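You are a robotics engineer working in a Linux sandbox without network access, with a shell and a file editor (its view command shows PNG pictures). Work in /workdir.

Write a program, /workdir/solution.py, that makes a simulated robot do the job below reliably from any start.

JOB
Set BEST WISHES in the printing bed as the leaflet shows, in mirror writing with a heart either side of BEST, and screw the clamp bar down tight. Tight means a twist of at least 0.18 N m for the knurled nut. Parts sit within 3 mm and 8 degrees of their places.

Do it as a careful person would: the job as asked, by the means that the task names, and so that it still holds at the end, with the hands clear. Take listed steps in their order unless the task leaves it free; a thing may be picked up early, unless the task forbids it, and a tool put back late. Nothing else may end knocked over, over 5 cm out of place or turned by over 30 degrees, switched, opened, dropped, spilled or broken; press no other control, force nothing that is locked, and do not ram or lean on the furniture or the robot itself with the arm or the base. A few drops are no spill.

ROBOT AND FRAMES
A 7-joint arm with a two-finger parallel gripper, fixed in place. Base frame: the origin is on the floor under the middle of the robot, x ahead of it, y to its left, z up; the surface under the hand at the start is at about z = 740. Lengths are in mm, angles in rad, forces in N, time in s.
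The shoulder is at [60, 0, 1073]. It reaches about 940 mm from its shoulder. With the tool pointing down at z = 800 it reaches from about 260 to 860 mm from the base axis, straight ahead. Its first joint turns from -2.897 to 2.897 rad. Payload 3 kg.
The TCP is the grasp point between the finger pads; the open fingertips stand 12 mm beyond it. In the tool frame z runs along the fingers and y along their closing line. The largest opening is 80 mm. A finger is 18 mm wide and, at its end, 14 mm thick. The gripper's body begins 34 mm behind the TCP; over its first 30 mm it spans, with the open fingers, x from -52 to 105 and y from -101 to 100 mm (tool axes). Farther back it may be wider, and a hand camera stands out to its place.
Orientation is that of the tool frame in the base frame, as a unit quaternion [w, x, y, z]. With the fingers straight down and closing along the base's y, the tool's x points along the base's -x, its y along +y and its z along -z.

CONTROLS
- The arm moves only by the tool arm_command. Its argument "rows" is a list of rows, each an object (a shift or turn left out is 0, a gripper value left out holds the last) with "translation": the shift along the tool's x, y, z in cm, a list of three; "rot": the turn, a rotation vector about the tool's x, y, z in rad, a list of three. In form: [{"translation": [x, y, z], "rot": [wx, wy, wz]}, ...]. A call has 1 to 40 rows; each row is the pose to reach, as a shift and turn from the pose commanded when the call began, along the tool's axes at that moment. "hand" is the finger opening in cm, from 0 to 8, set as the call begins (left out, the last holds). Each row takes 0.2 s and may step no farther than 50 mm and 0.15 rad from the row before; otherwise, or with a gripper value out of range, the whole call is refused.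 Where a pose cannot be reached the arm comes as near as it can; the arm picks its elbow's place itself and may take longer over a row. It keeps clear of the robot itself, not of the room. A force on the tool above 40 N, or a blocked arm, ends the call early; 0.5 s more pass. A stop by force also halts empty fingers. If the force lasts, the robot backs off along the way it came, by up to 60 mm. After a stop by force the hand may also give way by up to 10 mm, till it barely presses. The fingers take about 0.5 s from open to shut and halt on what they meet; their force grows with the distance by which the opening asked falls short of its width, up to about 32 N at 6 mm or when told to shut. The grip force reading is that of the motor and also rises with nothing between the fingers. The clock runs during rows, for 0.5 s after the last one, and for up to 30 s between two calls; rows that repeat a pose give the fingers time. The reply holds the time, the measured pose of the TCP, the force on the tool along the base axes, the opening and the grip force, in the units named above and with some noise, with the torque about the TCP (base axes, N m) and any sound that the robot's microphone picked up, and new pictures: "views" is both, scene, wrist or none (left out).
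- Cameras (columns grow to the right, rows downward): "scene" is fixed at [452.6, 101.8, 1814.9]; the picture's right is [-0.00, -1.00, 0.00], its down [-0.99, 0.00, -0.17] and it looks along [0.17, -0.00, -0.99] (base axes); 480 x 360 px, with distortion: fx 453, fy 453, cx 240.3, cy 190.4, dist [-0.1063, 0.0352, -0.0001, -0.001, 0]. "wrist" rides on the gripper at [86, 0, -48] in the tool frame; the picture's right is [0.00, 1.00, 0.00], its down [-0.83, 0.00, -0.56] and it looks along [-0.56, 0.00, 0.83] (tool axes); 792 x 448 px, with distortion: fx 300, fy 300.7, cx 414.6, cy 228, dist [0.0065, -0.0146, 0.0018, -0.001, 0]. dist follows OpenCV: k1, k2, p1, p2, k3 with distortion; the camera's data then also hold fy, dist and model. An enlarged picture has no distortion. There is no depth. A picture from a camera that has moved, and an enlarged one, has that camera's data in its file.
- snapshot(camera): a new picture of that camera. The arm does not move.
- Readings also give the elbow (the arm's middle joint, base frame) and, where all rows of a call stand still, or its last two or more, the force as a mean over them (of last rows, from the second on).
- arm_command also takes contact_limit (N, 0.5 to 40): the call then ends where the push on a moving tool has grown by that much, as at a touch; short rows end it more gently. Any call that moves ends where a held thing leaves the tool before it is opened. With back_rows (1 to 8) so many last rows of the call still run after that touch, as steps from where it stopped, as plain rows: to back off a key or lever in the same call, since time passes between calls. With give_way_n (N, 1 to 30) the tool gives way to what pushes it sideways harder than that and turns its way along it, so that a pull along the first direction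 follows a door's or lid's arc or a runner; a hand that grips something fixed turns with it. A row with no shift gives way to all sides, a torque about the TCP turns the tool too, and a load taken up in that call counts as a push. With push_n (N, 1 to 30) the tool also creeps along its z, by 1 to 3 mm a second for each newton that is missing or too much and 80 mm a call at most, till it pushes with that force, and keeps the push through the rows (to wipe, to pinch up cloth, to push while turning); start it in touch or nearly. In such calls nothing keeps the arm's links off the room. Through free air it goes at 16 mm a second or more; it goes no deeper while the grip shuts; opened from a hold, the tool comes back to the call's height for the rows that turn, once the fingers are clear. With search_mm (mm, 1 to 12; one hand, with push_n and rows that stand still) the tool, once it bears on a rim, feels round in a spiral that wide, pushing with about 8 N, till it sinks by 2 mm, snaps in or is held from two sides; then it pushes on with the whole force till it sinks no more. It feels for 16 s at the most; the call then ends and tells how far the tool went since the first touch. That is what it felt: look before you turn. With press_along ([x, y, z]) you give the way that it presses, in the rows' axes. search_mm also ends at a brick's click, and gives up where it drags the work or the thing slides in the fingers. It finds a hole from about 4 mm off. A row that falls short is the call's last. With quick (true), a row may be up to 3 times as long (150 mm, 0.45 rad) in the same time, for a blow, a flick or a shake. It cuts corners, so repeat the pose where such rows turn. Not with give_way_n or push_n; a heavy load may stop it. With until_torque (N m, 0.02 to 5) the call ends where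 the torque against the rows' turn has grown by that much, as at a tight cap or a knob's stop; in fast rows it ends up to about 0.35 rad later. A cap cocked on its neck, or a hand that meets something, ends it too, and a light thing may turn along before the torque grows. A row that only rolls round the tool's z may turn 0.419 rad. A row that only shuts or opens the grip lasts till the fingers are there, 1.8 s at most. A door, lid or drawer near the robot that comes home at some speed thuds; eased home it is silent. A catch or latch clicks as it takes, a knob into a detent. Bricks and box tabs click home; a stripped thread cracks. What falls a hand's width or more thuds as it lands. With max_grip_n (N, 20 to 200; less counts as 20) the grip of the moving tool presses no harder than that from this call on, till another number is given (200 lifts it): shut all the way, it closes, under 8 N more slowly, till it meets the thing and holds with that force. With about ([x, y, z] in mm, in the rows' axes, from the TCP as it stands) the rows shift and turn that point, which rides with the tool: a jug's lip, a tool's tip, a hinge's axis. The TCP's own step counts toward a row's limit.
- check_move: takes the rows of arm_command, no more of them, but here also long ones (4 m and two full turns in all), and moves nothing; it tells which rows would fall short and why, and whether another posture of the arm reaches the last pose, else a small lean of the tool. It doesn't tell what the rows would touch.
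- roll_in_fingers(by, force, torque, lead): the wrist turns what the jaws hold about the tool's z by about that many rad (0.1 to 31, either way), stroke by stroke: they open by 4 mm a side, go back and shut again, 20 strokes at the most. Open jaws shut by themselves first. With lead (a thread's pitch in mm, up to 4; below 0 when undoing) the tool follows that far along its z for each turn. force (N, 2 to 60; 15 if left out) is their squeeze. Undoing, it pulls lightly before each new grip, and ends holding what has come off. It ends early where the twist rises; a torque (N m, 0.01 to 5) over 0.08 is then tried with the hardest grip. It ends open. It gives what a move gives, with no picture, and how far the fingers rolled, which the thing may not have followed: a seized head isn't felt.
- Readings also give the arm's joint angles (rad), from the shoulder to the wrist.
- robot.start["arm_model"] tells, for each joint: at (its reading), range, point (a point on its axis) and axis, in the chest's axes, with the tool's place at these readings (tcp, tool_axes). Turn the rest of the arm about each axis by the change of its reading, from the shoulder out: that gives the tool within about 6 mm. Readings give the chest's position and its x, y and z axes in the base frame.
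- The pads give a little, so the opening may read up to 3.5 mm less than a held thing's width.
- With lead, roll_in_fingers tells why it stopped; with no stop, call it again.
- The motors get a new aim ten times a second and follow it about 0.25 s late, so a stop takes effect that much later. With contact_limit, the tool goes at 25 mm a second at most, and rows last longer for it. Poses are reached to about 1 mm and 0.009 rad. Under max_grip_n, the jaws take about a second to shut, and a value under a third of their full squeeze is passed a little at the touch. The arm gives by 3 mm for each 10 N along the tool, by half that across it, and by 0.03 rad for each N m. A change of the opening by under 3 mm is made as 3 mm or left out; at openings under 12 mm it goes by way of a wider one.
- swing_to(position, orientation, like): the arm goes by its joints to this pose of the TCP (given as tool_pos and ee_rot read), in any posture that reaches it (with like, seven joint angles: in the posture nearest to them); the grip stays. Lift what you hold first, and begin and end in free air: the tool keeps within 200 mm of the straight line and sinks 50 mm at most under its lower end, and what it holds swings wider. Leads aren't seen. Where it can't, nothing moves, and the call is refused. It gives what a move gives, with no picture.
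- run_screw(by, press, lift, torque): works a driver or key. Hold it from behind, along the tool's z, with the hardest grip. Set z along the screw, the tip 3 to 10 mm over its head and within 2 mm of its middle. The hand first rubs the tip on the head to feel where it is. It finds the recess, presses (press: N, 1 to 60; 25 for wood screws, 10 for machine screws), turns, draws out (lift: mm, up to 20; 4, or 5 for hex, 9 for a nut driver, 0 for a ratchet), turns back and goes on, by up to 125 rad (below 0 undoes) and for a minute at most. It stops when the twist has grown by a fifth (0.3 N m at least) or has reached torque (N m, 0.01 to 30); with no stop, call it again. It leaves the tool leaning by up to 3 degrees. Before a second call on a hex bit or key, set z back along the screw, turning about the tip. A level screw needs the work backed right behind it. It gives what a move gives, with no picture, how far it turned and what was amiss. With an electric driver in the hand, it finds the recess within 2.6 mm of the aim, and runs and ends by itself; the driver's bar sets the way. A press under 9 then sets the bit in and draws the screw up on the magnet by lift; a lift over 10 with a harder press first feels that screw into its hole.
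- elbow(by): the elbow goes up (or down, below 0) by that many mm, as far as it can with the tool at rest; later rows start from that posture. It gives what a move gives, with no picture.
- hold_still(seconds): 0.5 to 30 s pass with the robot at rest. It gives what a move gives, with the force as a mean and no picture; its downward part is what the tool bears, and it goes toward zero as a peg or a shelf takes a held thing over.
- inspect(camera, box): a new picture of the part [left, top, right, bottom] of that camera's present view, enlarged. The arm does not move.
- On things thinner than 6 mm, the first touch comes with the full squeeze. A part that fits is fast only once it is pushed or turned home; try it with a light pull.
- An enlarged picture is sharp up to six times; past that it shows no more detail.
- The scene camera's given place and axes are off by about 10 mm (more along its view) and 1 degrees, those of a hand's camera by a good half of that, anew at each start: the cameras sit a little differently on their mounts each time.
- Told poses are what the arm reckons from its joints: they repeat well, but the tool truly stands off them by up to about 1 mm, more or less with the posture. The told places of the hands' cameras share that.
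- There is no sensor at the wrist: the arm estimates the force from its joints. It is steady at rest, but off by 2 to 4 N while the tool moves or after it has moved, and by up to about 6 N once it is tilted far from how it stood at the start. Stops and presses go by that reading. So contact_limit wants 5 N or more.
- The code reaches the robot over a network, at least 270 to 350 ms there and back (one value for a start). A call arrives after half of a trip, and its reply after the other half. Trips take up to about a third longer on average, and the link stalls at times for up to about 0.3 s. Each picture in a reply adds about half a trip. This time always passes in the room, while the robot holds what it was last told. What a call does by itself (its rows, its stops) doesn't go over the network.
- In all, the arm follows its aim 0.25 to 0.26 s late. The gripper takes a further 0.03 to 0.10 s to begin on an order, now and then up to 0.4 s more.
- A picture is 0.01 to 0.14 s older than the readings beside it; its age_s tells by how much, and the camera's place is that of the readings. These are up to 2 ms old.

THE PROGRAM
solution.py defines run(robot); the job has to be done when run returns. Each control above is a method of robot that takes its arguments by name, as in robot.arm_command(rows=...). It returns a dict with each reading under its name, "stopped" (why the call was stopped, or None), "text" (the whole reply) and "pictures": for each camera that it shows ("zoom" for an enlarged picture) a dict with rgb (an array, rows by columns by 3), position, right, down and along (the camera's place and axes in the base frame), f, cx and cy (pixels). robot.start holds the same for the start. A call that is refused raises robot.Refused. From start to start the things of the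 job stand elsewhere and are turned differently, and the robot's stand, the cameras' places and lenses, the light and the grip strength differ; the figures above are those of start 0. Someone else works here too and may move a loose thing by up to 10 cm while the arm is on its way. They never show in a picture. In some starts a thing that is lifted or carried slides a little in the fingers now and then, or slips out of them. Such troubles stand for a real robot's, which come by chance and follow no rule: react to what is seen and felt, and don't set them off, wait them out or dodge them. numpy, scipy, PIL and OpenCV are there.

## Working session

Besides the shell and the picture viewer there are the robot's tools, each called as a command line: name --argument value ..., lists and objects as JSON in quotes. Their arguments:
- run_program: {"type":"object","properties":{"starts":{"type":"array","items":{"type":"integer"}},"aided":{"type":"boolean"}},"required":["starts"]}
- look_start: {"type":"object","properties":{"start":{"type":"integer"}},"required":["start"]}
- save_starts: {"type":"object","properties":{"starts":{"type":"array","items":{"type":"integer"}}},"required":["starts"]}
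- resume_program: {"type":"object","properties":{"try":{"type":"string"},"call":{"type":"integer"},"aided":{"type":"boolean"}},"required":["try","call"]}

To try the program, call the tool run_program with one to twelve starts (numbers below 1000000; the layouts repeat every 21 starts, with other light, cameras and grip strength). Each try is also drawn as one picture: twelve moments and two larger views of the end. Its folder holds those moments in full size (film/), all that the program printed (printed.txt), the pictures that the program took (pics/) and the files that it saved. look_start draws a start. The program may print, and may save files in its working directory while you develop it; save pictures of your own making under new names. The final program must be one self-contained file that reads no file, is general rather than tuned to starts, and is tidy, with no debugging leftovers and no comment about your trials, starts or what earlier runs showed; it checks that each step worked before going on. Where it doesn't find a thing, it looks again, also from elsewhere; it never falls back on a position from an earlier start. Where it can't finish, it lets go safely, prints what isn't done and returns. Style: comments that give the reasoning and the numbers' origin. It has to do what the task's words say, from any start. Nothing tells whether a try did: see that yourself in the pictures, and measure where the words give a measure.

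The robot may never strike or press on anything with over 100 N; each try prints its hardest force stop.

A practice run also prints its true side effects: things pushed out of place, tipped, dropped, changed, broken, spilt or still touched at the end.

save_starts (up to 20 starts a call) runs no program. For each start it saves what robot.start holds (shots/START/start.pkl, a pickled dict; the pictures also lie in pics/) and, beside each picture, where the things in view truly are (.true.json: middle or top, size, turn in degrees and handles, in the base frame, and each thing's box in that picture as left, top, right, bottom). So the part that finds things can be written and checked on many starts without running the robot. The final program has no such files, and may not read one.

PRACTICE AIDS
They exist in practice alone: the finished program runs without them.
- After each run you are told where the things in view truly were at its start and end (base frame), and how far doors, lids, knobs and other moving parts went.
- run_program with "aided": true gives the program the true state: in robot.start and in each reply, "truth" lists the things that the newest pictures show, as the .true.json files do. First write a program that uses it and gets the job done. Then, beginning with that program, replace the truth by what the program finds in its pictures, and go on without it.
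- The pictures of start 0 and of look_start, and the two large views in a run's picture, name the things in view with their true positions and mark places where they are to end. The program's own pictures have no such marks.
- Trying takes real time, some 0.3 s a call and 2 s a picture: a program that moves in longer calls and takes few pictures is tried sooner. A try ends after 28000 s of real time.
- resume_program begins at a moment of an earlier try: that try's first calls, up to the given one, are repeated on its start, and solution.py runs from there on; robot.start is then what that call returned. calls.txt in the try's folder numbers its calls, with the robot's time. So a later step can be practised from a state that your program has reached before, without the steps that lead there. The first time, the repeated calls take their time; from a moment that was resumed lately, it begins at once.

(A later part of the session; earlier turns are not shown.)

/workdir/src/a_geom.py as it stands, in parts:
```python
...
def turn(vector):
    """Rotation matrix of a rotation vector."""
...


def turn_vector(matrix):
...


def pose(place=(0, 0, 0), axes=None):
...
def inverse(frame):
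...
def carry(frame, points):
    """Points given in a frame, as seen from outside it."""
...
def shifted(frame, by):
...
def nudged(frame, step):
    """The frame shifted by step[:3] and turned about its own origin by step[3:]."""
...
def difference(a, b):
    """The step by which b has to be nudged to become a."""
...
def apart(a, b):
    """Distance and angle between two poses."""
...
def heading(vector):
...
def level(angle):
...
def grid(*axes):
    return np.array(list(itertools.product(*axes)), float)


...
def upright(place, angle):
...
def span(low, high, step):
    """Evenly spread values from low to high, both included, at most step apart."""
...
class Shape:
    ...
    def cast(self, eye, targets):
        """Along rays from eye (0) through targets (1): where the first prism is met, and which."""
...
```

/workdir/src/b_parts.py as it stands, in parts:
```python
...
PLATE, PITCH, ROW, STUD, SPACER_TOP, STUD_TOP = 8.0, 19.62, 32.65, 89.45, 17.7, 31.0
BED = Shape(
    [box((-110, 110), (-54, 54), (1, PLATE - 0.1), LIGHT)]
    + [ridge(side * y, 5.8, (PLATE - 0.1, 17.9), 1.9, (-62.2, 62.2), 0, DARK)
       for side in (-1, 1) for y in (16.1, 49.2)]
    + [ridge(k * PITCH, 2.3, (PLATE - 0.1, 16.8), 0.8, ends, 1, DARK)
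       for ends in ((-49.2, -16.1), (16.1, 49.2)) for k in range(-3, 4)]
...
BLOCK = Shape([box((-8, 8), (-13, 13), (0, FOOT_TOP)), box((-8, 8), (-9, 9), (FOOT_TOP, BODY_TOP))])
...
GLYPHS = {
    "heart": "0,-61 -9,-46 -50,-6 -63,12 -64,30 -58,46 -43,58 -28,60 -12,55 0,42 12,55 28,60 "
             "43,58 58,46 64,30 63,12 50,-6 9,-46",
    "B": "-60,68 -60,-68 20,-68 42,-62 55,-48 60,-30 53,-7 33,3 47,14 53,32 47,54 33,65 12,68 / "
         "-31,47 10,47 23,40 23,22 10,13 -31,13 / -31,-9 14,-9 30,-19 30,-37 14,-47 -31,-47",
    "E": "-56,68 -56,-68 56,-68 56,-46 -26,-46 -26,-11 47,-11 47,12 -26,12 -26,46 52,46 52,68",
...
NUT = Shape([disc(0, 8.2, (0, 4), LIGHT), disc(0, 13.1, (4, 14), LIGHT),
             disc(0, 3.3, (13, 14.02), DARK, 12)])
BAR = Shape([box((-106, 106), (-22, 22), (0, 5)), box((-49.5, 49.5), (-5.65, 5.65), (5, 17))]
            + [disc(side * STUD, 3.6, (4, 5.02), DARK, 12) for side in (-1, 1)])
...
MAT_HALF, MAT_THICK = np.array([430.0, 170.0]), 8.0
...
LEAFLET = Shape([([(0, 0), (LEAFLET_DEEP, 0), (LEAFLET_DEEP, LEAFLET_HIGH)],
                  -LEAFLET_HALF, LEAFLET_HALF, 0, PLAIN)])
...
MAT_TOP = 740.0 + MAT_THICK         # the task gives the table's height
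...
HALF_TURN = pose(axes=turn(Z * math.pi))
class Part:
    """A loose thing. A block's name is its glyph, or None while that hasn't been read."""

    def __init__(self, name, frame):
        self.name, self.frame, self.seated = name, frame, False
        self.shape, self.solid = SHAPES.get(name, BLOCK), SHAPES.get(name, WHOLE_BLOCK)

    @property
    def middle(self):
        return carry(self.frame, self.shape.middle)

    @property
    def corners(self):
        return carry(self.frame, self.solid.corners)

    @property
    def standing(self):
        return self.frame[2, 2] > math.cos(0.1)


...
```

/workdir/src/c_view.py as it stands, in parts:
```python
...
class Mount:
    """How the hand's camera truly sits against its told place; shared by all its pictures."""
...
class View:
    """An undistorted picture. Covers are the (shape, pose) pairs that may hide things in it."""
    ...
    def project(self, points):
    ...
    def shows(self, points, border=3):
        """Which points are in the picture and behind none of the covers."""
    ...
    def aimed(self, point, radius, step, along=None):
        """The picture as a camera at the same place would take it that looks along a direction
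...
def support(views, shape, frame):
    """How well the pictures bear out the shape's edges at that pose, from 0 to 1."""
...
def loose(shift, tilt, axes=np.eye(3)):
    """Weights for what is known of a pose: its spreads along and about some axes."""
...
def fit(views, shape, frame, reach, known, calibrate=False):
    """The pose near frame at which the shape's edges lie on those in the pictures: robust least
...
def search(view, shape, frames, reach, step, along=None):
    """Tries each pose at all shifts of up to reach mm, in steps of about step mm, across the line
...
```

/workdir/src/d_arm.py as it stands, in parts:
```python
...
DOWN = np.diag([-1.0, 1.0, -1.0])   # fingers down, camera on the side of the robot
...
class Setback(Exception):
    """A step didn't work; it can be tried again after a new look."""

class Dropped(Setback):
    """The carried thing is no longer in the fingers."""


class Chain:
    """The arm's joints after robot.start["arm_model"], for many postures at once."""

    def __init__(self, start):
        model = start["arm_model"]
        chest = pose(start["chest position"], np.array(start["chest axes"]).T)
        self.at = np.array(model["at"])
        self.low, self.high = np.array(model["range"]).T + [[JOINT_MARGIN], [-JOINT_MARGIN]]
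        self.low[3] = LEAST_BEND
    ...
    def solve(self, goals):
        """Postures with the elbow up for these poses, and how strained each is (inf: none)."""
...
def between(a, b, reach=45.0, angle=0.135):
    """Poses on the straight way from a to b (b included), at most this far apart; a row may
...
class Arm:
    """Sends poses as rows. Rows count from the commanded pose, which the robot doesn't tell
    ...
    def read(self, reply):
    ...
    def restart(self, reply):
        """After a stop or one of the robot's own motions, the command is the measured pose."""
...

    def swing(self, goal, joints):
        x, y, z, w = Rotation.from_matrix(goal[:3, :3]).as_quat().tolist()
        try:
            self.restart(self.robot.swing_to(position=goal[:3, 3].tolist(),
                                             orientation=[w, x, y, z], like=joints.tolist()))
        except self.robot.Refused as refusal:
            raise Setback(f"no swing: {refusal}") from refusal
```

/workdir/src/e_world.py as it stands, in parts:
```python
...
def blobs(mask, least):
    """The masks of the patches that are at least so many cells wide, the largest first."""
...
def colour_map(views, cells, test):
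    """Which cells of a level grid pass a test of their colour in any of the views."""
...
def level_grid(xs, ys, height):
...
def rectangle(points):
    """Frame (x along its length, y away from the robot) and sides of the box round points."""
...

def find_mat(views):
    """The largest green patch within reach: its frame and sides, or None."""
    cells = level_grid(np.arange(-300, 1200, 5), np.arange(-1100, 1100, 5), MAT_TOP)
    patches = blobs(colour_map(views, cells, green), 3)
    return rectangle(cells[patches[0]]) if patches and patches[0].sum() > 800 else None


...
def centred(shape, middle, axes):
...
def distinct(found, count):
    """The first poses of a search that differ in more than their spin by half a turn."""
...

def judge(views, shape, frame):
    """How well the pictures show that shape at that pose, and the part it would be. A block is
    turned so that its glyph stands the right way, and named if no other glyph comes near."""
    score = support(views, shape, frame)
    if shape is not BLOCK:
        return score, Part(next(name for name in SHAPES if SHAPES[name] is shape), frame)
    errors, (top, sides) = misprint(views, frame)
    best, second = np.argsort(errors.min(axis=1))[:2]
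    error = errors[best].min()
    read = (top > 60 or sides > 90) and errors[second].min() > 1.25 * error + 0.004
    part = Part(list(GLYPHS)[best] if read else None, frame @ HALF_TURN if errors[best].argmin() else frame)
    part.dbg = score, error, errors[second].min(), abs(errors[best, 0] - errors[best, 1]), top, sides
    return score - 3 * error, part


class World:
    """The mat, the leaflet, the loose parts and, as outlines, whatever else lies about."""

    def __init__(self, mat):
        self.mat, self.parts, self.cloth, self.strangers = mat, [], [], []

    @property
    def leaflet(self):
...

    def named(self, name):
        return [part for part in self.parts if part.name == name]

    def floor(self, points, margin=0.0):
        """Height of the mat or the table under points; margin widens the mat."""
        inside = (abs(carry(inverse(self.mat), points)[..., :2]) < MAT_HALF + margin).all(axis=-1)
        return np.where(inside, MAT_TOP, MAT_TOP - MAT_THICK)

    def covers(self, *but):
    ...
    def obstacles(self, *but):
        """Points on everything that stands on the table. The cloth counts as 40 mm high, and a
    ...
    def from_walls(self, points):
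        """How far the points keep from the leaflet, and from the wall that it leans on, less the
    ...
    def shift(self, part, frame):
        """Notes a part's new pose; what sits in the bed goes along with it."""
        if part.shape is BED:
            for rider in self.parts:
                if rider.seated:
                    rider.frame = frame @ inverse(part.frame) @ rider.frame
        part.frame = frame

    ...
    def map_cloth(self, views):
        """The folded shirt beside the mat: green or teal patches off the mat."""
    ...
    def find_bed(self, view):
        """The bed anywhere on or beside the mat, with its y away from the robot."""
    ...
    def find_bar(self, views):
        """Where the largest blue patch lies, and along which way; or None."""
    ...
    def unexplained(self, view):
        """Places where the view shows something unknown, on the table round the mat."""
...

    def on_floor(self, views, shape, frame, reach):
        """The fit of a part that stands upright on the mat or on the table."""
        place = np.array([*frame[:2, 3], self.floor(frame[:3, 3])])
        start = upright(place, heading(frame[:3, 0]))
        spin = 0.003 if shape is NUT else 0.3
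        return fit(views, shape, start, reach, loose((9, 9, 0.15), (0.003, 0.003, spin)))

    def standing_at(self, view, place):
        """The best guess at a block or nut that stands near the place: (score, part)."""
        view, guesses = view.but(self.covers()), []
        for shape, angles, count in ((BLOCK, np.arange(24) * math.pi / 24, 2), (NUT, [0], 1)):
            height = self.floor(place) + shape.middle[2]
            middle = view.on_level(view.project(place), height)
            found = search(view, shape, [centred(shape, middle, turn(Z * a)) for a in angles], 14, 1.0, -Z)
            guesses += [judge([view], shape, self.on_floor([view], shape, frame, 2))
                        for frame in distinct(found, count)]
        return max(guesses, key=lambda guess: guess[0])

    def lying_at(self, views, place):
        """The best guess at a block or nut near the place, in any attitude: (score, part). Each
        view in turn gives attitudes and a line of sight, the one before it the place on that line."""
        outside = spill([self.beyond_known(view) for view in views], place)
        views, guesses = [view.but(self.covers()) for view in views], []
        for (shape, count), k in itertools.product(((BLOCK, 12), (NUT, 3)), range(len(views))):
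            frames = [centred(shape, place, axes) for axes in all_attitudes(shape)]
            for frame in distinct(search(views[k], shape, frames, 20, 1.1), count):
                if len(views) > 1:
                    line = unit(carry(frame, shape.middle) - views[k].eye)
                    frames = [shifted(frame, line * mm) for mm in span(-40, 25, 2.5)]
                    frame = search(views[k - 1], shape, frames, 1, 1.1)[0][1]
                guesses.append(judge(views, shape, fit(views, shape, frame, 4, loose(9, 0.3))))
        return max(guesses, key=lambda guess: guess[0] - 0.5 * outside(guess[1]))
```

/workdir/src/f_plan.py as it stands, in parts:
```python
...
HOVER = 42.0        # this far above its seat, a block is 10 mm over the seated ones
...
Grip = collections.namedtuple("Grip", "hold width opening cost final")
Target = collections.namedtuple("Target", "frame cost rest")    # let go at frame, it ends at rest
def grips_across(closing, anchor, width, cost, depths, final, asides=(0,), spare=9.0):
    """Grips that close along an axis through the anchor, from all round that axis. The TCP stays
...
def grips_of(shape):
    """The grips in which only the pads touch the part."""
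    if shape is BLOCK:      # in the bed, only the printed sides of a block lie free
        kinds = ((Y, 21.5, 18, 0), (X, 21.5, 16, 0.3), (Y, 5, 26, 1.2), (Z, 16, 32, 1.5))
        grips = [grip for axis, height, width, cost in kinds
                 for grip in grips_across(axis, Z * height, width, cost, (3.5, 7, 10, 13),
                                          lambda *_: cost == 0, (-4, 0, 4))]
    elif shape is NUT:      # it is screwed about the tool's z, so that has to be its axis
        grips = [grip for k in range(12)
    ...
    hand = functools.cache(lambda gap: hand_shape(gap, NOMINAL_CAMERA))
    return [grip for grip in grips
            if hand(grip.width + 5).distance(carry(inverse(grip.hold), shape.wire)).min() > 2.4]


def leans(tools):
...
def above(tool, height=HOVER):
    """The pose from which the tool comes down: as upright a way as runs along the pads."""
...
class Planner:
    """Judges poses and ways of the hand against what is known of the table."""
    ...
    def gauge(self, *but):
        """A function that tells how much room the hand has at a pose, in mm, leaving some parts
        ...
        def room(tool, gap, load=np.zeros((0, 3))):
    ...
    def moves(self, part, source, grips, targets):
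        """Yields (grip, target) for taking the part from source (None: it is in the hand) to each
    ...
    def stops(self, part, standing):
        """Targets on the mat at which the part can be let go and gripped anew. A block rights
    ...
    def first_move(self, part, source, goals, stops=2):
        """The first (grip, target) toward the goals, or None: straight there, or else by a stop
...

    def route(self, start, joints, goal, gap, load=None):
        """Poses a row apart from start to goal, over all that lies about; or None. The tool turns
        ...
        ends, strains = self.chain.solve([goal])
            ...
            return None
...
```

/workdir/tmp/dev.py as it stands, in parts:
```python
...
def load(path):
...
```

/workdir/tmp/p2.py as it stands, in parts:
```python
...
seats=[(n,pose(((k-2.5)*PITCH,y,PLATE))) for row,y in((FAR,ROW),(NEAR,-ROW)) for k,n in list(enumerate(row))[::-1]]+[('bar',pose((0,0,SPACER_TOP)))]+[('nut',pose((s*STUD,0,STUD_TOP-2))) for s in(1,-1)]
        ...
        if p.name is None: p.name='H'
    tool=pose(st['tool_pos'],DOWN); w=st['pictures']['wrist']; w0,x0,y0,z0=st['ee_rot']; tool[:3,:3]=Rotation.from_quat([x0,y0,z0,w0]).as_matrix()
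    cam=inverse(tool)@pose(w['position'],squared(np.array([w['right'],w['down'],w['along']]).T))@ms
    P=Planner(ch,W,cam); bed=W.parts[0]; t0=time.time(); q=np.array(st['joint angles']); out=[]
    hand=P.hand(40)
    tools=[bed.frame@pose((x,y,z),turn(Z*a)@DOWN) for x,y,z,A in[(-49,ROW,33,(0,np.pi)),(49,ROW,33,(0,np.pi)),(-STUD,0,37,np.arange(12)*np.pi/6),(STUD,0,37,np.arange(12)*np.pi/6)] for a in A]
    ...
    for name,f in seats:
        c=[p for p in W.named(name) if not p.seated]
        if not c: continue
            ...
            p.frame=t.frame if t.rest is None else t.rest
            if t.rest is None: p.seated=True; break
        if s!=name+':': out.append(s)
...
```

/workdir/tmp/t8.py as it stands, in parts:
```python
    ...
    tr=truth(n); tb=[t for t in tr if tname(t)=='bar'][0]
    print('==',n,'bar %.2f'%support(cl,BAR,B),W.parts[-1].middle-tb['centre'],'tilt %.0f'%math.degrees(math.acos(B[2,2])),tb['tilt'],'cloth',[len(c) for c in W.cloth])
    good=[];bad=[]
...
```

```bash
cd /workdir/tmp && cat > p4.py <<'EOF'
from dev import *
worlds=pickle.load(open('worlds.pkl','rb'))
for n in (4,20):
    st=pickle.load(open(f'../shots/{n}/start.pkl','rb')); ch=Chain(st)
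    mat,parts,cloth,ms=worlds[n]; W=World(mat); W.parts=[Part(*p) for p in parts]; W.cloth=cloth
    P=Planner(ch,W,NOMINAL_CAMERA@ms); p=W.parts[-1]
    print(n,p.middle,sorted((round(np.linalg.norm(o.middle-p.middle)),o.name) for o in W.parts[:-1])[:4])
    G=grips_of(BLOCK); room=P.gauge(p); T=np.array([p.frame@g.hold for g in G]); ok=leans(T)<MOST_LEAN
    G=[g for g,o in zip(G,ok) if o]; T=T[ok]
    R=np.array([room(t,g.opening) for t,g in zip(T,G)]); S=ch.solve(T)[1]
    for w in(18,16,26,32):
        k=np.array([g.width==w for g in G]); 
        print(' w',w,k.sum(),'room>2',(k&(R>2)).sum(),'ik',(k&np.isfinite(S)).sum(),'both',(k&(R>2)&np.isfinite(S)).sum())
        i=np.nonzero(k&np.isfinite(S))[0]; i=i[np.argsort(-R[i])][:6]
        for j in i: print('     room %.1f strain %.2f lean %.0f'%(R[j],S[j],np.degrees(leans(T[j]))),G[j].hold[:3,3],G[j].hold[:3,2],'cam z %.0f'%(T[j][:3,:3]@(86,0,-48))[2])
EOF
python p4.py
```

```text
4 [471.17 121.35 748.07] [(142, 'heart'), (156, 'bar'), (170, 'E'), (178, 'S')]
 w 18 142 room>2 3 ik 72 both 0
     room 2.0 strain 0.82 lean 22 [10.48  0.   30.17] [-0.92  0.   -0.38] cam z 12
     room 2.0 strain 0.78 lean 22 [12.01  0.   26.47] [-0.92  0.   -0.38] cam z 12
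     room 2.0 strain 0.88 lean 22 [10.48  0.   30.17] [-0.92  0.   -0.38] cam z 77
     room 2.0 strain 0.80 lean 22 [12.01  0.   26.47] [-0.92  0.   -0.38] cam z 77
     room 1.9 strain 0.05 lean 15 [12.56  0.   24.86] [-0.97  0.   -0.26] cam z 68
     room 1.9 strain 0.05 lean 15 [11.52  0.   28.73] [-0.97  0.   -0.26] cam z 68
 w 16 0 room>2 0 ik 0 both 0
 w 26 408 room>2 0 ik 288 both 0
     room -0.9 strain 0.00 lean 1 [13.  0.  9.] [-1.  0. -0.] cam z 48
     room -0.9 strain 0.44 lean 1 [13.  0.  9.] [-1.  0. -0.] cam z 48
     room -0.9 strain 0.44 lean 1 [13.  0.  5.] [-1.  0. -0.] cam z 48
     room -0.9 strain 0.00 lean 1 [13.  0.  5.] [-1.  0. -0.] cam z 48
     room -1.0 strain 0.00 lean 1 [13.  0.  1.] [-1.  0. -0.] cam z 48
     room -1.0 strain 0.44 lean 1 [13.  0.  1.] [-1.  0. -0.] cam z 48
 w 32 408 room>2 0 ik 408 both 0
     room -0.2 strain 0.06 lean 7 [12.37  5.66 16.  ] [-0.99 -0.13  0.  ] cam z 37
     room -0.2 strain 0.05 lean 7 [12.89  1.7  16.  ] [-0.99 -0.13  0.  ] cam z 37
     room -0.2 strain 0.06 lean 7 [12.37  5.66 16.  ] [-0.99 -0.13  0.  ] cam z 58
     room -0.2 strain 0.05 lean 7 [12.89  1.7  16.  ] [-0.99 -0.13  0.  ] cam z 58
     room -0.3 strain 0.31 lean 37 [ 7.93  6.09 16.  ] [-0.79 -0.61  0.  ] cam z 90
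     room -0.4 strain 0.28 lean 37 [ 7.88 11.09 16.  ] [-0.79 -0.61  0.  ] cam z 90
20 [ 848.92 -122.96  744.86] [(107, 'S'), (165, 'nut'), (170, 'O'), (207, 'heart')]
 w 18 142 room>2 0 ik 22 both 0
     room -5.2 strain 0.19 lean 11 [-7.46  0.   24.55] [0.99 0.   0.13] cam z 31
     room -5.2 strain 0.46 lean 11 [-7.46  0.   24.55] [0.99 0.   0.13] cam z 63
     room -6.6 strain 0.34 lean 18 [-7.8   0.   23.55] [0.97 0.   0.26] cam z 72
     room -6.6 strain 0.00 lean 18 [-7.8   0.   23.55] [0.97 0.   0.26] cam z 19
     room -7.7 strain 0.37 lean 26 [-8.    0.   22.52] [0.92 0.   0.38] cam z 80
     room -7.7 strain 0.01 lean 26 [-8.    0.   22.52] [0.92 0.   0.38] cam z 6
 w 16 0 room>2 0 ik 0 both 0
 w 26 384 room>2 0 ik 191 both 0
     room -0.8 strain 0.01 lean 18 [-10.69   0.     6.28] [0.97 0.   0.26] cam z 19
     room -0.8 strain 0.34 lean 18 [-10.69   0.     6.28] [0.97 0.   0.26] cam z 72
     room -1.3 strain 0.28 lean 11 [-9.91  0.    3.69] [0.99 0.   0.13] cam z 63
     room -1.3 strain 0.00 lean 11 [-9.91  0.    3.69] [0.99 0.   0.13] cam z 31
     room -2.3 strain 0.02 lean 26 [-10.77   0.     4.87] [0.92 0.   0.38] cam z 6
     room -2.3 strain 0.36 lean 26 [-10.77   0.     4.87] [0.92 0.   0.38] cam z 80
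 w 32 408 room>2 0 ik 167 both 0
     room -0.0 strain 0.73 lean 3 [-10.   0.  16.] [1. 0. 0.] cam z 48
     room -0.0 strain 0.72 lean 3 [-10.   0.  16.] [1. 0. 0.] cam z 48
     room -0.0 strain 0.76 lean 3 [-10.  -4.  16.] [1. 0. 0.] cam z 48
     room -0.0 strain 0.77 lean 3 [-10.  -4.  16.] [1. 0. 0.] cam z 48
     room -0.6 strain 0.56 lean 37 [-12.75   4.74  16.  ] [ 0.79 -0.61  0.  ] cam z 90
     room -1.0 strain 0.40 lean 15 [-11.52   7.23  16.  ] [ 0.97 -0.26  0.  ] cam z 24
```

```bash
cd /workdir && python - <<'EOF'
p='src/e_world.py'; s=open(p).read()
a=s.index("    def on_floor(self"); b=s.index("    def standing_at(self")
s=s[:a]+'''    def refit(self, views, shape, frame, reach):
        """The fit near a pose. One picture tells little of the distance, so a part that lies flat
        on the mat or the table within the errors of a fit is held to that, and any other to about
        the height and the tilt that it had."""
        up = np.round(frame[2, :3])
        tilt = np.cross(frame[:3, :3] @ up, Z)
        flat = centred(shape, carry(frame, shape.middle), turn(tilt) @ frame[:3, :3])
        drop = carry(flat, shape.corners)[:, 2].min() - self.floor(carry(flat, shape.middle))
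        if abs(up).sum() == 1 and np.linalg.norm(tilt) * shape.radius < 2.2 and abs(drop) < 4.5:
            return fit(views, shape, shifted(flat, -drop * Z), reach, loose((9, 9, 0.15), (0.003, 0.003, 0.3)))
        return fit(views, shape, frame, reach, loose((5, 5, 0.7), 0.05))

'''+s[b:]
s=s.replace('''            guesses += [judge([view], shape, self.on_floor([view], shape, frame, 2))
                        for frame in distinct(found, count)]''','''            for frame in distinct(found, count):
                frame[2, 3] = self.floor(frame[:3, 3])
                guesses.append(judge([view], shape, self.refit([view], shape, frame, 2)))''')
s=s.replace('''        return max(guesses, key=lambda guess: guess[0] - 0.5 * outside(guess[1]))''','''        part = max(guesses, key=lambda guess: guess[0] - 0.5 * outside(guess[1]))[1]
        return judge(views, part.shape, self.refit(views, part.shape, part.frame, 2))''')
open(p,'w').write(s)
p='src/c_view.py'; s=open(p).read()
open(p,'w').write(s)
EOF
cd tmp && python t9.py | cut -c1-170 && python p1.py >/dev/null && cat > p5.py <<'EOF'
from dev import *
worlds=pickle.load(open('worlds.pkl','rb'))
for n in (4,):
    st=pickle.load(open(f'../shots/{n}/start.pkl','rb')); ch=Chain(st)
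    mat,parts,cloth,ms=worlds[n]; W=World(mat); W.parts=[Part(*p) for p in parts]; W.cloth=cloth
    P=Planner(ch,W,NOMINAL_CAMERA@ms); p=W.parts[-1]
    G=grips_of(BLOCK); room=P.gauge(p); T=np.array([p.frame@g.hold for g in G]); ok=(leans(T)<MOST_LEAN)&(leans(T)>.45)&np.array([g.width==18 for g in G])
    G=[g for g,o in zip(G,ok) if o]; T=T[ok]
    R=np.array([room(t,g.opening) for t,g in zip(T,G)]); Q,S=ch.solve(T)
    for j in np.argsort(-R)[:14]: print('     room %.1f strain %.2f lean %.0f'%(R[j],S[j],np.degrees(leans(T[j]))),G[j].hold[:3,3],G[j].hold[:3,2],'cam z %.0f'%(T[j][:3,:3]@(86,0,-48))[2],Q[j])
EOF
python p5.py
```

```text
3 t 22 | T 0.51 [ 60.72   3.2    6.46   5.12  96.3  233.82] [ 1.08  0.44 -1.  ] tilt 18 1.5s
4 w 90 | W 0.67 [ 70.11   0.87   1.99   0.44 133.11 142.92] [1.19 1.33 0.04] tilt 90 4.5s
4 w 90 | W 0.64 [ 68.96   1.53   2.7    0.44 132.21 145.62] [0.68 0.97 0.03] tilt 90 4.5s
4 w 90 | W 0.59 [ 63.66   1.65   3.31   0.     0.   145.8 ] [1.06 1.08 0.05] tilt 90 4.3s
7 s 0 | S 0.61 [ 68.86   2.57   8.37   1.31 209.43 142.38] [ 0.31 -0.17 -0.96] tilt 0 4.4s
7 s 0 | S 0.62 [ 69.79   2.45   8.28   1.04 209.16 142.29] [ 0.22 -0.2  -1.03] tilt 0 4.3s
7 s 0 | S 0.61 [ 69.94   2.93   8.64   1.55 209.34 142.74] [ 0.26 -0.33 -1.03] tilt 0 4.2s
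7 w 0 | W 0.53 [ 57.99   1.76  11.31  13.18 238.77  70.02] [ 0.37 -0.53 -0.97] tilt 0 4.1s
7 w 0 | W 0.55 [ 60.24   1.75  10.16  10.56 239.4  113.67] [ 0.32 -0.46 -1.02] tilt 0 4.2s
7 w 0 | W 0.50 [ 55.09   1.85  11.22  12.14 238.32 113.31] [ 0.4  -0.69 -0.9 ] tilt 0 4.6s
8 s 90 | S 0.66 [ 67.91   0.74   2.     0.14 126.54 140.31] [-0.23  1.03  0.01] tilt 90 5.0s
8 s 90 | S 0.62 [ 65.61   1.14   2.52   0.22 125.91 138.78] [-0.68  1.01 -0.15] tilt 90 4.9s
8 s 90 | S 0.61 [ 64.38   1.03   2.11   0.     0.   140.22] [-0.48  0.62 -0.08] tilt 90 4.9s
10 w 22 | W 0.58 [ 61.01   1.06  10.67  12.13 250.38  27.  ] [ 0.14 -0.41 -0.47] tilt 22 4.5s
10 w 22 | W 0.58 [ 62.56   1.54   9.95  10.   251.1  144.63] [-0.23 -0.32 -0.05] tilt 21 4.5s
10 w 22 | W 0.59 [ 62.93   1.32   8.03   6.98 222.93 146.61] [ 0.04 -0.54 -0.11] tilt 22 4.6s
10 s 0 | S 0.63 [ 68.51   1.87   6.99   0.7  212.13 113.85] [ 0.57 -0.49 -0.95] tilt 0 4.6s
10 s 0 | S 0.59 [ 63.76   1.74   7.33   1.21 212.04 108.18] [ 0.41 -0.46 -0.82] tilt 0 4.6s
10 s 0 | S 0.60 [ 65.65   1.84   6.92   1.32 212.04 113.31] [ 0.39 -0.32 -0.78] tilt 0 4.5s
12 w 90 | W 0.58 [ 62.12   1.4    2.36   0.7  110.16 124.56] [ 0.65 -0.84 -0.3 ] tilt 90 4.6s
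12 w 90 | None 0.50 [ 54.41   1.34   1.77   0.63 110.61 115.38] [ 0.48 -1.   -0.2 ] tilt 90 4.3s
12 w 90 | None 0.44 [ 52.26   2.92   3.47   0.06  40.77 125.91] [ 0.37 -1.98 -0.11] tilt 90 4.4s
15 s 23 | S 0.55 [ 59.53   1.5    6.51   1.3  253.8  135.09] [ 0.32 -0.11 -0.6 ] tilt 23 4.7s
15 s 23 | S 0.51 [ 53.4    0.81   7.65   1.32 252.45  26.28] [-0.14 -0.06 -0.53] tilt 22 4.5s
15 s 23 | S 0.53 [ 57.29   1.49   6.37   1.16 214.83 132.93] [ 0.27 -0.56 -0.65] tilt 22 4.8s
16 w 24 | W 0.56 [ 60.43   1.42   9.75  10.87 257.13  36.54] [ 0.12 -0.54  0.26] tilt 24 4.7s
16 w 24 | W 0.49 [ 54.33   1.93   9.57   9.55 257.85 135.99] [-0.15 -0.78  0.66] tilt 24 4.7s
16 w 24 | W 0.54 [ 58.43   1.51   6.82   5.59 213.21 138.6 ] [ 0.22 -0.89 -0.21] tilt 25 4.8s
17 s 90 | S 0.65 [ 67.83   0.86   2.35   0.09 127.89 136.71] [ 0.49 -0.64  0.15] tilt 90 4.5s
17 s 90 | S 0.58 [ 59.24   0.46   1.04   0.     0.   137.88] [ 0.43 -0.67  0.24] tilt 90 4.4s
17 s 90 | S 0.61 [ 62.22   0.52   1.73   0.19 128.07   0.  ] [ 0.38 -0.71  0.14] tilt 90 4.5s
20 h 90 | None 0.61 [60.84  0.06  0.06  0.    0.    0.  ] [ 1.01  0.68 -0.03] tilt 90 1.7s
     room 2.7 strain inf lean 52 [11.09  0.   29.38] [-0.61  0.   -0.79] cam z 97 [-0.45  0.83  0.23  2.76 -0.73 -0.51 -3.58]
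     room 2.4 strain inf lean 45 [ 9.19  0.   30.69] [-0.71  0.   -0.71] cam z 95 [-0.39  0.77  0.23  2.75 -0.64 -0.51 -3.58]
     room 2.4 strain inf lean 45 [12.02  0.   27.86] [-0.71  0.   -0.71] cam z 95 [-0.39  0.76  0.25  2.75 -0.64 -0.51 -3.58]
     room 2.1 strain inf lean 37 [10.31  0.   29.41] [-0.79  0.   -0.61] cam z 90 [-0.3   0.68  0.21  2.74 -0.59 -0.51 -3.58]
     room 1.9 strain inf lean 52 [ 9.26  0.   27.  ] [-0.61  0.   -0.79] cam z 97 [-0.44  0.84  0.23  2.75 -0.72 -0.51 -3.58]
     room 1.9 strain inf lean 30 [11.26  0.   28.  ] [-0.87  0.   -0.5 ] cam z 85 [-0.14  0.59  0.11  2.72 -0.6  -0.51 -3.44]
     room 1.9 strain inf lean 30 [ 9.26  0.   31.46] [-0.87  0.   -0.5 ] cam z 85 [-0.14  0.6   0.11  2.72 -0.6  -0.51 -3.45]
     room 1.5 strain inf lean 52 [ 7.91  0.   31.81] [-0.61  0.   -0.79] cam z 97 [-0.45  0.84  0.21  2.76 -0.73 -0.51 -3.58]
     room 0.6 strain inf lean 30 [ 8.66  0.   26.5 ] [-0.87  0.   -0.5 ] cam z 85 [-0.13  0.6   0.11  2.71 -0.6  -0.51 -3.44]
     room -0.1 strain inf lean 37 [ 7.93  0.   27.59] [-0.79  0.   -0.61] cam z 90 [-0.29  0.69  0.21  2.73 -0.58 -0.51 -3.58]
     room -0.3 strain inf lean 37 [ 7.88  0.   32.59] [-0.79  0.   -0.61] cam z 90 [-0.31  0.69  0.21  2.74 -0.59 -0.51 -3.58]
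     room -2.2 strain inf lean 45 [ 7.07  0.   28.57] [-0.71  0.   -0.71] cam z 95 [-0.38  0.77  0.23  2.74 -0.64 -0.51 -3.58]
     room -3.6 strain inf lean 30 [ 6.66  0.   29.96] [-0.87  0.   -0.5 ] cam z 85 [-0.14  0.61  0.11  2.72 -0.6  -0.51 -3.45]
     room -3.7 strain inf lean 30 [11.26  0.   28.  ] [-0.87  0.   -0.5 ] cam z -1 [-0.34  0.61  0.33  2.74 -0.42 -0.51 -0.52]
```

```bash
cd /workdir && python - <<'EOF'
p='src/f_plan.py'; s=open(p).read()
s=s.replace("grips_across(axis, Z * height, width, cost, (3.5, 7, 10, 13),\n                                          lambda *_: cost == 0, (-4, 0, 4))]","grips_across(axis, Z * height, width, cost, (3.5, 7, 10.5, 14),\n                                          lambda *_: cost == 0, (-8, -4, 0, 4, 8))]")
s=s.replace('''    """The grips in which only the pads touch the part."""''','''    """The grips in which only the pads touch the part, and with 50 mm² or more."""''')
s=s.replace('''    return [grip for grip in grips
            if hand(grip.width + 5).distance(carry(inverse(grip.hold), shape.wire)).min() > 2.4]
''','''    pad = grid(np.arange(-8, 9, 2), [0], np.arange(-7, 12, 2))     # a point for each 4 mm²
    return [grip for grip in grips
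            if hand(grip.width + 5).distance(carry(inverse(grip.hold), shape.wire)).min() > 2.4
            and np.sum(shape.distance(carry(grip.hold, pad + Y * (grip.width / 2 - 1))) < 0) > 12]
''')
s=s.replace('''    def route(self, start''','''    def hardship(self, bed):
        """How awkward a bed at that pose is: the upright hand has to reach the far corner pockets
        and the studs, and to turn right round over the studs without grazing the leaflet."""
        def hands(place, count):
            return [bed @ upright(place, 2 * math.pi * k / count) @ pose(axes=DOWN) for k in range(count)]

        corners = [hands((side * 2.5 * PITCH, ROW, 33), 2) for side in (-1, 1)]
        studs = [hands((side * STUD, 0, 37), 12) for side in (-1, 1)]
        wire = self.hand(40).wire
        room = min(self.world.from_walls(carry(tool, wire)) for tools in corners + studs for tool in tools)
        strains = self.chain.solve([*corners[0], *corners[1], *studs[0][::6], *studs[1][::6]])[1]
        return max(strains.reshape(4, 2).min(axis=1).max(), (12 - room) / 10 if room > 1 else np.inf)

    def better_place(self, bed):
        """A handier pose to which the bed can slide on the mat, or None. It stays well within the
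        5 cm and 30 degrees that the task allows."""
        points = self.world.obstacles(bed, *self.world.seated)
        points, found = points[points[:, 2] > MAT_TOP + 1], []
        for x, y, angle in grid(range(-30, 31, 15), range(-40, 11, 10), (-0.2, 0, 0.2)):
            step = np.r_[self.world.mat[:3, :3] @ (x, y, 0), 0, 0, angle]
            way = [nudged(bed.frame, share * step) for share in (0.5, 1)]
            if (math.hypot(x, y) < 43 and self.world.floor(carry(way[1], BED.corners)).min() == MAT_TOP
                    and min(BED.distance(carry(inverse(frame), points)).min(initial=9) for frame in way) > 4):
                found.append((self.hardship(way[1]) + math.hypot(x, y) / 70 + 2 * abs(angle), way[1]))
        cost, frame = min(found, key=lambda entry: entry[0], default=(np.inf, None))
        return frame if cost < self.hardship(bed.frame) else None

    def route(self, start''')
open(p,'w').write(s)

p='src/b_parts.py'; s=open(p).read()
s=s.replace('''    """A loose thing. A block's name is its glyph, or None while that hasn't been read."""

    def __init__(self, name, frame):
        self.name, self.frame, self.seated = name, frame, False''','''    """A loose thing. A block's name is its glyph, or None while that hasn't been read.
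    Its seat is None until it is home in the bed."""

    def __init__(self, name, frame):
        self.name, self.frame, self.seat = name, frame, None''')
s=s.replace('''
    @property
    def standing(self):
        return self.frame[2, 2] > math.cos(0.1)
''','')
open(p,'w').write(s)

p='src/e_world.py'; s=open(p).read()
s=s.replace('''    def __init__(self, mat):
        self.mat, self.parts, self.cloth, self.strangers = mat, [], [], []
''','''    def __init__(self, mat=None):
        self.mat, self.parts, self.cloth, self.strangers = mat, [], [], []
''')
s=s.replace('''    def named(self, name):
        return [part for part in self.parts if part.name == name]
''','''    @property
    def seated(self):
        return [part for part in self.parts if part.seat]

    def named(self, name):
        return [part for part in self.parts if part.name == name and not part.seat]
''')
s=s.replace('''            for rider in self.parts:
                if rider.seated:
                    rider.frame = frame @ inverse(part.frame) @ rider.frame''','''            for rider in self.seated:
                rider.frame = frame @ inverse(part.frame) @ rider.frame''')
s=s.replace('''def judge(views, shape, frame):
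    """How well the pictures show that shape at that pose, and the part it would be. A block is
    turned so that its glyph stands the right way, and named if no other glyph comes near."""''','''def judge(views, shape, frame, trust=0.0):
    """How well the pictures show that shape at that pose, and the part it would be. A block is
    named if no other glyph comes near, and turned round if its glyph agrees better that way by
    more than the share trust."""''')
s=s.replace('''    part = Part(list(GLYPHS)[best] if read else None, frame @ HALF_TURN if errors[best].argmin() else frame)
    part.dbg = score, error, errors[second].min(), abs(errors[best, 0] - errors[best, 1]), top, sides
''','''    turned = errors[best, 0] > (1 + trust) * errors[best, 1] + trust / 100
    part = Part(list(GLYPHS)[best] if read else None, frame @ HALF_TURN if turned else frame)
    part.dbg = score, error, errors[second].min(), errors[best].max() - error, top, sides  #DEV
''')
open(p,'w').write(s)
EOF
cat > src/g_work.py <<'EOF'


# ---------------------------------------------------------------------------
# Moving about, looking, and finding out where things are.
# ---------------------------------------------------------------------------

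SEEN = 0.38         # a part in a picture scores 0.4 to 0.7; anything else stays under a third
WIDE = 80.0         # the fingers' full opening, at which they hide least


def around(place, reach):
    return place + grid((-reach, reach), (-reach, reach), (-15, 15))


class Looker:
    """Takes the hand safely from pose to pose, and keeps the world up to date with its camera."""

    def __init__(self, robot):
        self.robot, self.arm, self.mount, self.world = robot, Arm(robot), Mount(), World()
        self.lens = robot.start["pictures"]["wrist"]
        self.told = inverse(self.arm.tool) @ View.of(self.lens, self.mount).told
        self.planner = Planner(self.arm.chain, self.world, self.told)
        self.bed = None
        self.load, self.grip = None, None       # the part in the fingers, and how they hold it

    # --- moving ---

    def go(self, path, gap=None, **options):
        """Runs a path, with the fingers set to gap mm. Gives the reason of a stop, or None."""
        stop = self.arm.run(path, **options, **({} if gap is None else {"hand": gap / 10}))
        note("   stop", stop, self.arm.reply["force"]) if stop else None  #DEV
        if self.load:
            self.load.frame = self.arm.tool @ inverse(self.grip.hold)
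            if "left the tool" in (stop or "") or self.arm.gap < self.grip.width - 5:
                name, self.load = self.load.name, None
                raise Setback(f"the {name} has left the fingers")
        return stop

    def level_elbow(self):
        """The elbow sinks sideways as the hand turns; raised, it gives the planned postures."""
        if abs(self.arm.joints[2]) > 0.3:
            was = self.arm.joints[2]  #DEV
            self.arm.restart(self.robot.elbow(by=200))
            note("   elbow %.2f -> %.2f" % (was, self.arm.joints[2]), self.arm.reply["stopped"]) if abs(self.arm.joints[2]) > .2 else None  #DEV

    def travel(self, goal, gap=None):
        """Goes to a pose over all that lies about, if need be by way of one nearer to the robot."""
        arm = self.arm
        distance, angle = apart(arm.aim, goal)
        if distance < 15 and angle < 0.2:
            path = between(arm.aim, goal)
        else:
            self.level_elbow()
            path = self.way_to(goal, gap)
        if path is None:
            toward = heading(goal[:3, 3])
            halfway = self.way_to(upright(480 * level(toward) + Z * (MAT_TOP + 220), toward) @ pose(axes=DOWN), gap)
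            note("   detour", halfway is not None)  #DEV
            if halfway and not self.go(halfway, gap):
                self.level_elbow()
                path = self.way_to(goal, gap)
        stop = self.go(path, gap) if path else "there is no free way"
        if stop:
            raise Setback(f"the hand didn't get to {goal[:3, 3].round()}: {stop}")

    def way_to(self, goal, gap):
        load = self.load and (self.load, self.grip.hold)
        return self.planner.route(self.arm.aim, self.arm.joints, goal, gap or self.arm.gap, load)

    # --- looking ---

    def picture(self, points):
        """An enlarged picture of the part of the hand camera's view that holds the points."""
        lens, size = self.lens, np.array(self.lens["rgb"].shape[1::-1])
        seen = carry(inverse(self.arm.tool @ self.told @ self.mount.shift), points)
        pixels = (seen[:, :2] / np.maximum(seen[:, 2:], 20) * lens["f"] + (lens["cx"], lens["cy"])).clip(0, size)
        box = size * np.clip((np.ptp(pixels, axis=0) / size).max(), 0.17, 1)    # sharp up to six times
        corner = ((pixels.min(axis=0) + pixels.max(axis=0) - box) / 2).clip(0, size - box)
        reply = self.robot.inspect(camera="wrist", box=[int(edge) for edge in (*corner, *(corner + box))])
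        view = View.of(reply["pictures"]["zoom"], self.mount)
        self.arm.tool = view.told @ inverse(self.told)
        if self.load:
            self.load.frame = self.arm.tool @ inverse(self.grip.hold)
        return view.but([(self.planner.hand(round(self.arm.gap)), self.arm.tool)])

    def look(self, points, distance, azimuth, slant, low=0.15):
        """A picture of the points from that distance, looking along the azimuth and slant rad off
        the vertical, or as nearly so as the arm can. They show low rad below the picture's middle,
        out of the fingers' way."""
        middle, camera = points.mean(axis=0), self.told @ self.mount.shift
        tilt = math.acos(camera[2, 2])
        changes = sorted(grid((0, -0.4, 0.4, -0.8, 0.8), (0, 0.15, -0.15, 0.3, -0.3, 0.5)),
                         key=lambda change: abs(change) @ (1, 2))
        tools, back = [], inverse(self.world.leaflet)
        for way, lean in np.array(changes) + (azimuth, slant):
            axes = turn(Z * way) @ turn(-Y * (lean + low - tilt)) @ DOWN
            eye = middle - distance * (level(way) * math.sin(lean) - Z * math.cos(lean))
            if LEAFLET.cast(carry(back, eye), carry(back, middle[None]))[0][0] > 0.98:
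                tools.append(pose(eye - axes @ camera[:3, 3], axes))
        efforts = self.planner.efforts(self.planner.gauge(self.load), tools, [WIDE] * len(tools), least=20)
        if not (efforts < 1.5).any():
            raise Setback(f"there is no view of {middle.round()}")
        self.travel(tools[np.argmax(efforts < 1.5)], None if self.load else WIDE)
        return self.picture(points)

    @property
    def ahead(self):
        """The azimuth from the mat's near edge to its far one."""
        return heading(self.world.mat[:3, 1])

    def overview(self, turned=0.0):
        return self.look(carry(self.world.mat, grid((-560, 560), (-260, 260), [0])), 480, self.ahead + turned, 0.45)

    # --- the mat, the bed and the camera's mount ---

    def get_bearings(self):
        """Finds the mat, which tells where the leaflet stands, and calibrates the camera on the bed."""
        world, pictures = self.world, self.robot.start["pictures"]
        found = find_mat([View.of(picture, self.mount) for picture in pictures.values()])
        for azimuth in (0, 0.8, -0.8, 1.6, -1.6):
            if not found:       # from this height the hand clears the leaflet, wherever that stands
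                goal = upright(430 * level(azimuth) + Z * 1150, azimuth) @ pose(axes=DOWN)
                self.go(between(self.arm.aim, goal), WIDE, views="wrist")
                found = find_mat([View.of(self.arm.reply["pictures"]["wrist"], self.mount)])
        if not found:
            raise Setback("the mat is nowhere to be seen")
        world.mat, views = found[0], []
        for turned in (0, 0.5, -0.5):
            views.append(self.overview(turned))
            world.mat, sides = find_mat(views) or found
            if np.allclose(sides, 2 * MAT_HALF, atol=40) and self.calibrate(views[-1]):
                self.planner = Planner(self.arm.chain, world, self.told @ self.mount.shift)
                world.mat, sides = find_mat(views, 2) or found
                note("mat", world.mat[:3, 3], np.degrees(self.ahead), sides)  #DEV
                return
        raise Setback("the printing bed is nowhere to be seen")

    def calibrate(self, overview):
        """Five pictures of the bed from all round agree only with the mount as it truly is."""
        self.mount.shift = np.eye(4)
        frame = fit([overview], BED, self.world.find_bed(overview)[1], 6, loose((20, 20, 8), (0.01, 0.01, 0.2)))
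        points, views, corners = carry(frame, grid((-125, 125), (-70, 70), [PLATE])), [], []
        for turned, slant, low in ((0, 0.55, 0.25), (-1.5, 0.35, 0.15), (0, 0.1, 0.2), (1.5, 0.6, 0.15), (2.6, 0.2, 0.25)):
            try:
                view = self.look(points, 290, self.ahead + turned, slant, low)
            except Setback:
                continue
            guesses = [nudged(frame, (0, 0, rise, 0, 0, angle)) for rise, angle in grid((-10, 0, 10), (-0.03, 0, 0.03))]
            alone = fit([view], BED, search(view, BED, guesses, 30, 1.5)[0][1], 6, loose(20, 0.03))
            if support([view], BED, alone) > SEEN:
                views.append(view)
                corners.append(view.project(carry(alone, BED.corners)))
        if len(views) < 4:
            return False

        def misses(unknown):
            self.mount.shift = nudged(np.eye(4), unknown[:6])
            points = carry(upright((*unknown[6:8], MAT_TOP), unknown[8]), BED.corners)
            return np.concatenate([view.project(points) - seen for view, seen in zip(views, corners)], axis=None)

        best = least_squares(misses, [*[0] * 6, *frame[:2, 3], heading(frame[:3, 0])], loss="soft_l1", x_scale="jac").x
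        misses(best)
        frame = fit(views, BED, upright((*best[6:8], MAT_TOP), best[8]), 2, loose((9, 9, 0.3), (0.002, 0.002, 0.1)), True)
        self.bed = Part("bed", frame)
        self.world.parts = [self.bed]
        note("calibrated", np.array([support([view], BED, frame) for view in views]), frame[:3, 3], difference(self.mount.shift, np.eye(4)) * [1, 1, 1, 1e3, 1e3, 1e3])  #DEV
        return min(support([view], BED, frame) for view in views) > SEEN

    def follow_bed(self, view, frame, reach):
        """Fits the bed near a pose, and tells whether it is there. Its pockets repeat, so a fit
        that strays beyond reach can't be trusted."""
        world, bed, was = self.world, self.bed, self.bed.frame
        world.shift(bed, frame)
        view = view.but(world.covers(bed))
        found = world.refit([view], BED, frame, reach)
        score = support([view], BED, found)
        there = score > SEEN and apart(found, frame)[0] < reach
        note("   bed %.2f" % score, (inverse(was) @ found)[:3, 3], "%.1f deg" % np.degrees(turn_vector(inverse(was) @ found)[2]), "" if there else "LOST")  #DEV
        world.shift(bed, found if there else was)
        return there

    def locate_bed(self):
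        """Finds the bed where it last was, or else anew; gives a close picture of it."""
        frame = self.bed.frame
        for turned in (None, 0, 0.6, -0.6):
            if turned is not None:
                frame = self.world.find_bed(self.overview(turned))[1]
                frame = frame if frame[:3, 0] @ self.bed.frame[:3, 0] > 0 else frame @ HALF_TURN
            view = self.look(carry(frame, grid((-135, 135), (-80, 80), [20])), 270, self.ahead + (turned or 0), 0.3, 0.25)
            guesses = [nudged(frame, (0, 0, 0, 0, 0, angle)) for angle in span(-0.12, 0.12, 0.015)]
            hidden = view.but([(self.load.solid, self.load.frame)] if self.load else [])
            if self.follow_bed(view, search(hidden, BED, guesses, 30, 1.2, -Z)[0][1], 4):
                return view
        raise Setback("the printing bed can't be found")

    # --- the loose parts ---

    def survey(self, turned):
        """Finds all loose parts anew, from twelve pictures that overlap."""
        world, views = self.world, []
        for row, y in enumerate((-270, -65, 140)):
            for x in (-390, -130, 130, 390)[::(-1) ** row]:
                points = carry(world.mat, grid((x - 195, x + 195), (y - 125, y + 125), [10]))
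                try:
                    views.append(self.look(points, 380, self.ahead + turned, 0.15, 0.22))
                except Setback as setback:
                    print(setback)
        world.parts, world.strangers = [self.bed] + world.seated, []
        world.map_cloth(views)
        if not any(part.shape is BAR for part in world.parts):
            self.locate_bar(views)
        for view in views:
            self.notice(view, world.unexplained(view))
        examined = []
        for view in views:
            for place in world.unexplained(view):
                if all(math.dist(place[:2], other[:2]) > 25 for other in examined + world.small_ones()):
                    examined.append(place)
                    self.examine(place)
        note("found", " ".join("%s(%.0f,%.0f)" % (part.name, *part.middle[:2]) for part in world.parts if not part.seat), "strangers", np.array(world.strangers))  #DEV

    def notice(self, view, places):
        """Adds the parts that stand upright at these places, in full view."""
        world = self.world
        for place in places:
            if view.shows(around(place, 20)).all() and all(math.dist(place, other) > 20 for other in world.small_ones()):
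                score, part = world.standing_at(view, place)
                if score > SEEN and part.name and all(math.dist(part.middle, other) > 15 for other in world.small_ones()):
                    world.parts.append(part)

    def locate_bar(self, views):
        """The bar may lie aslant over the mat's edge or on other things."""
        rough = self.world.find_bar(views)
        for turned in (0.3, -1.3, 1.9) if rough is not None else ():
            view = self.look(carry(rough, grid((-130, 130), (-55, 55), [8])), 295, heading(rough[:3, 3]) + turned, 0.5)
            view = view.but([(LEAFLET, self.world.leaflet)])
            tilts = grid(span(-0.3, 0.3, 0.15), span(-0.225, 0.225, 0.075), (-0.05, 0, 0.05))
            guesses = search(view, BAR, [rough @ pose(axes=turn(tilt)) for tilt in tilts], 25, 2)[:3]
            frames = [fit([view], BAR, frame, 6, loose((9, 9, 25), 0.3)) for _, frame in guesses]
            score, part = max((judge([view], BAR, frame) for frame in frames), key=lambda guess: guess[0])
            note("bar %.2f" % score, part.middle, part.frame[2, :3])  #DEV
            if score > 0.5:
                self.world.parts.append(part)
                return

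    def examine(self, place):
        """Close looks from several sides at something that a survey couldn't explain."""
        world, views, part = self.world, [], None
        for turned in (0.3, -1.3, 1.7, 3.0):
            try:
                views.append(self.look(around(place, 50), 215, heading(place) + turned, 0.55, 0.1))
            except Setback:
                continue
            if len(views) == 1:
                near = [spot for spot in world.unexplained(views[0].aimed(place, 50, 0.7)) if math.dist(spot, place) < 35]
                count = len(world.parts)
                self.notice(views[0], near)
                note("  examine", place, len(near), [p.name for p in world.parts[count:]])  #DEV
                if not near or len(world.parts) > count:
                    return
                place = np.mean(near, axis=0) - Z * 8
                continue
            if part:
                score, part = judge([view.but(world.covers()) for view in views], BLOCK, part.frame)
            else:
                score, part = world.lying_at(views[-2:], place)
                part = part if score > SEEN else None
            note("   lying %.2f" % score, part and (part.name, part.middle, part.frame[2, :3]))  #DEV
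            if part and part.name:
                break
        if part:
            world.parts.append(part)
        elif BED.distance(carry(inverse(self.bed.frame), place[None]))[0] > 25:
            world.strangers.append(place)
EOF
cat > src/h_job.py <<'EOF'


# ---------------------------------------------------------------------------
# The job.
# ---------------------------------------------------------------------------

# The leaflet's rows from above, left to right as seen from the robot; all glyphs point away from it.
FAR_ROW = ("heart", "T", "S", "E", "B", "heart")
NEAR_ROW = ("S", "E", "H", "S", "I", "W")
NUT_ON, NUT_HOME = STUD_TOP - 2, SPACER_TOP + 5     # a nut sinks 2 mm before its thread takes
TOUCH = 7           # N; the force reading wanders by up to 4 N on the move
TWIST = 0.25        # N m; tight is 0.18


class Seat:
    """Where a part belongs in the bed's frame, in each of the turns that look alike."""

    def __init__(self, name, place):
        count = {"H": 2, "I": 2, "bar": 2, "nut": 12}.get(name, 1)
        self.name, self.frames = name, [upright(place, 2 * math.pi * k / count) for k in range(count)]

    def nearest(self, frame):
        return min(self.frames, key=lambda own: apart(own, frame)[1])


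class Job(Looker):
    """The leaflet's steps: the far row, the near row, the bar and the nuts."""

    def __init__(self, robot):
        super().__init__(robot)
        self.steps = [[Seat(name, ((k - 2.5) * PITCH, y, PLATE)) for k, name in enumerate(row)][::-1]
                      for row, y in ((FAR_ROW, ROW), (NEAR_ROW, -ROW))]
        self.steps += [[Seat("bar", (0, 0, SPACER_TOP))], [Seat("nut", (x, 0, NUT_HOME)) for x in (STUD, -STUD)]]
        self.dragged = None     # where the bed was left after it had been pulled nearer

    def open_steps(self):
        filled = [part.seat for part in self.world.seated]
        steps = [[seat for seat in step if seat not in filled] for step in self.steps]
        return [step for step in steps if step]

    def work(self):
        setbacks, lost = 0, True
        for _ in range(80):     # 15 parts, and far more second tries than they ever need
            try:
                if lost:
                    self.take_stock((0, 0.5, -0.5)[setbacks % 3])
                    lost = False
                if self.open_steps():
                    self.advance(self.open_steps()[0])
                elif self.check_seats():
                    return
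            except (Setback, self.robot.Refused) as setback:
                print(f"Setback: {setback}")
                setbacks, lost = setbacks + 1, True
                if setbacks > 15:
                    return

    def take_stock(self, turned):
        self.free_hand()
        if not self.bed:
            self.get_bearings()
        else:
            self.check_seats()
        self.survey(turned)
        for seat in itertools.chain(*self.open_steps()):
            for part in self.world.named(seat.name):
                if part.shape is not NUT and self.is_home(part.frame, seat):
                    part.seat = seat

    def is_home(self, frame, seat):
        frame = inverse(self.bed.frame) @ frame
        distance, angle = apart(frame, seat.nearest(frame))
        return distance < 2.5 and (frame[2, 2] > 0.99 if seat.name == "nut" else angle < 0.12)

    def shows_home(self, view, part, seat):
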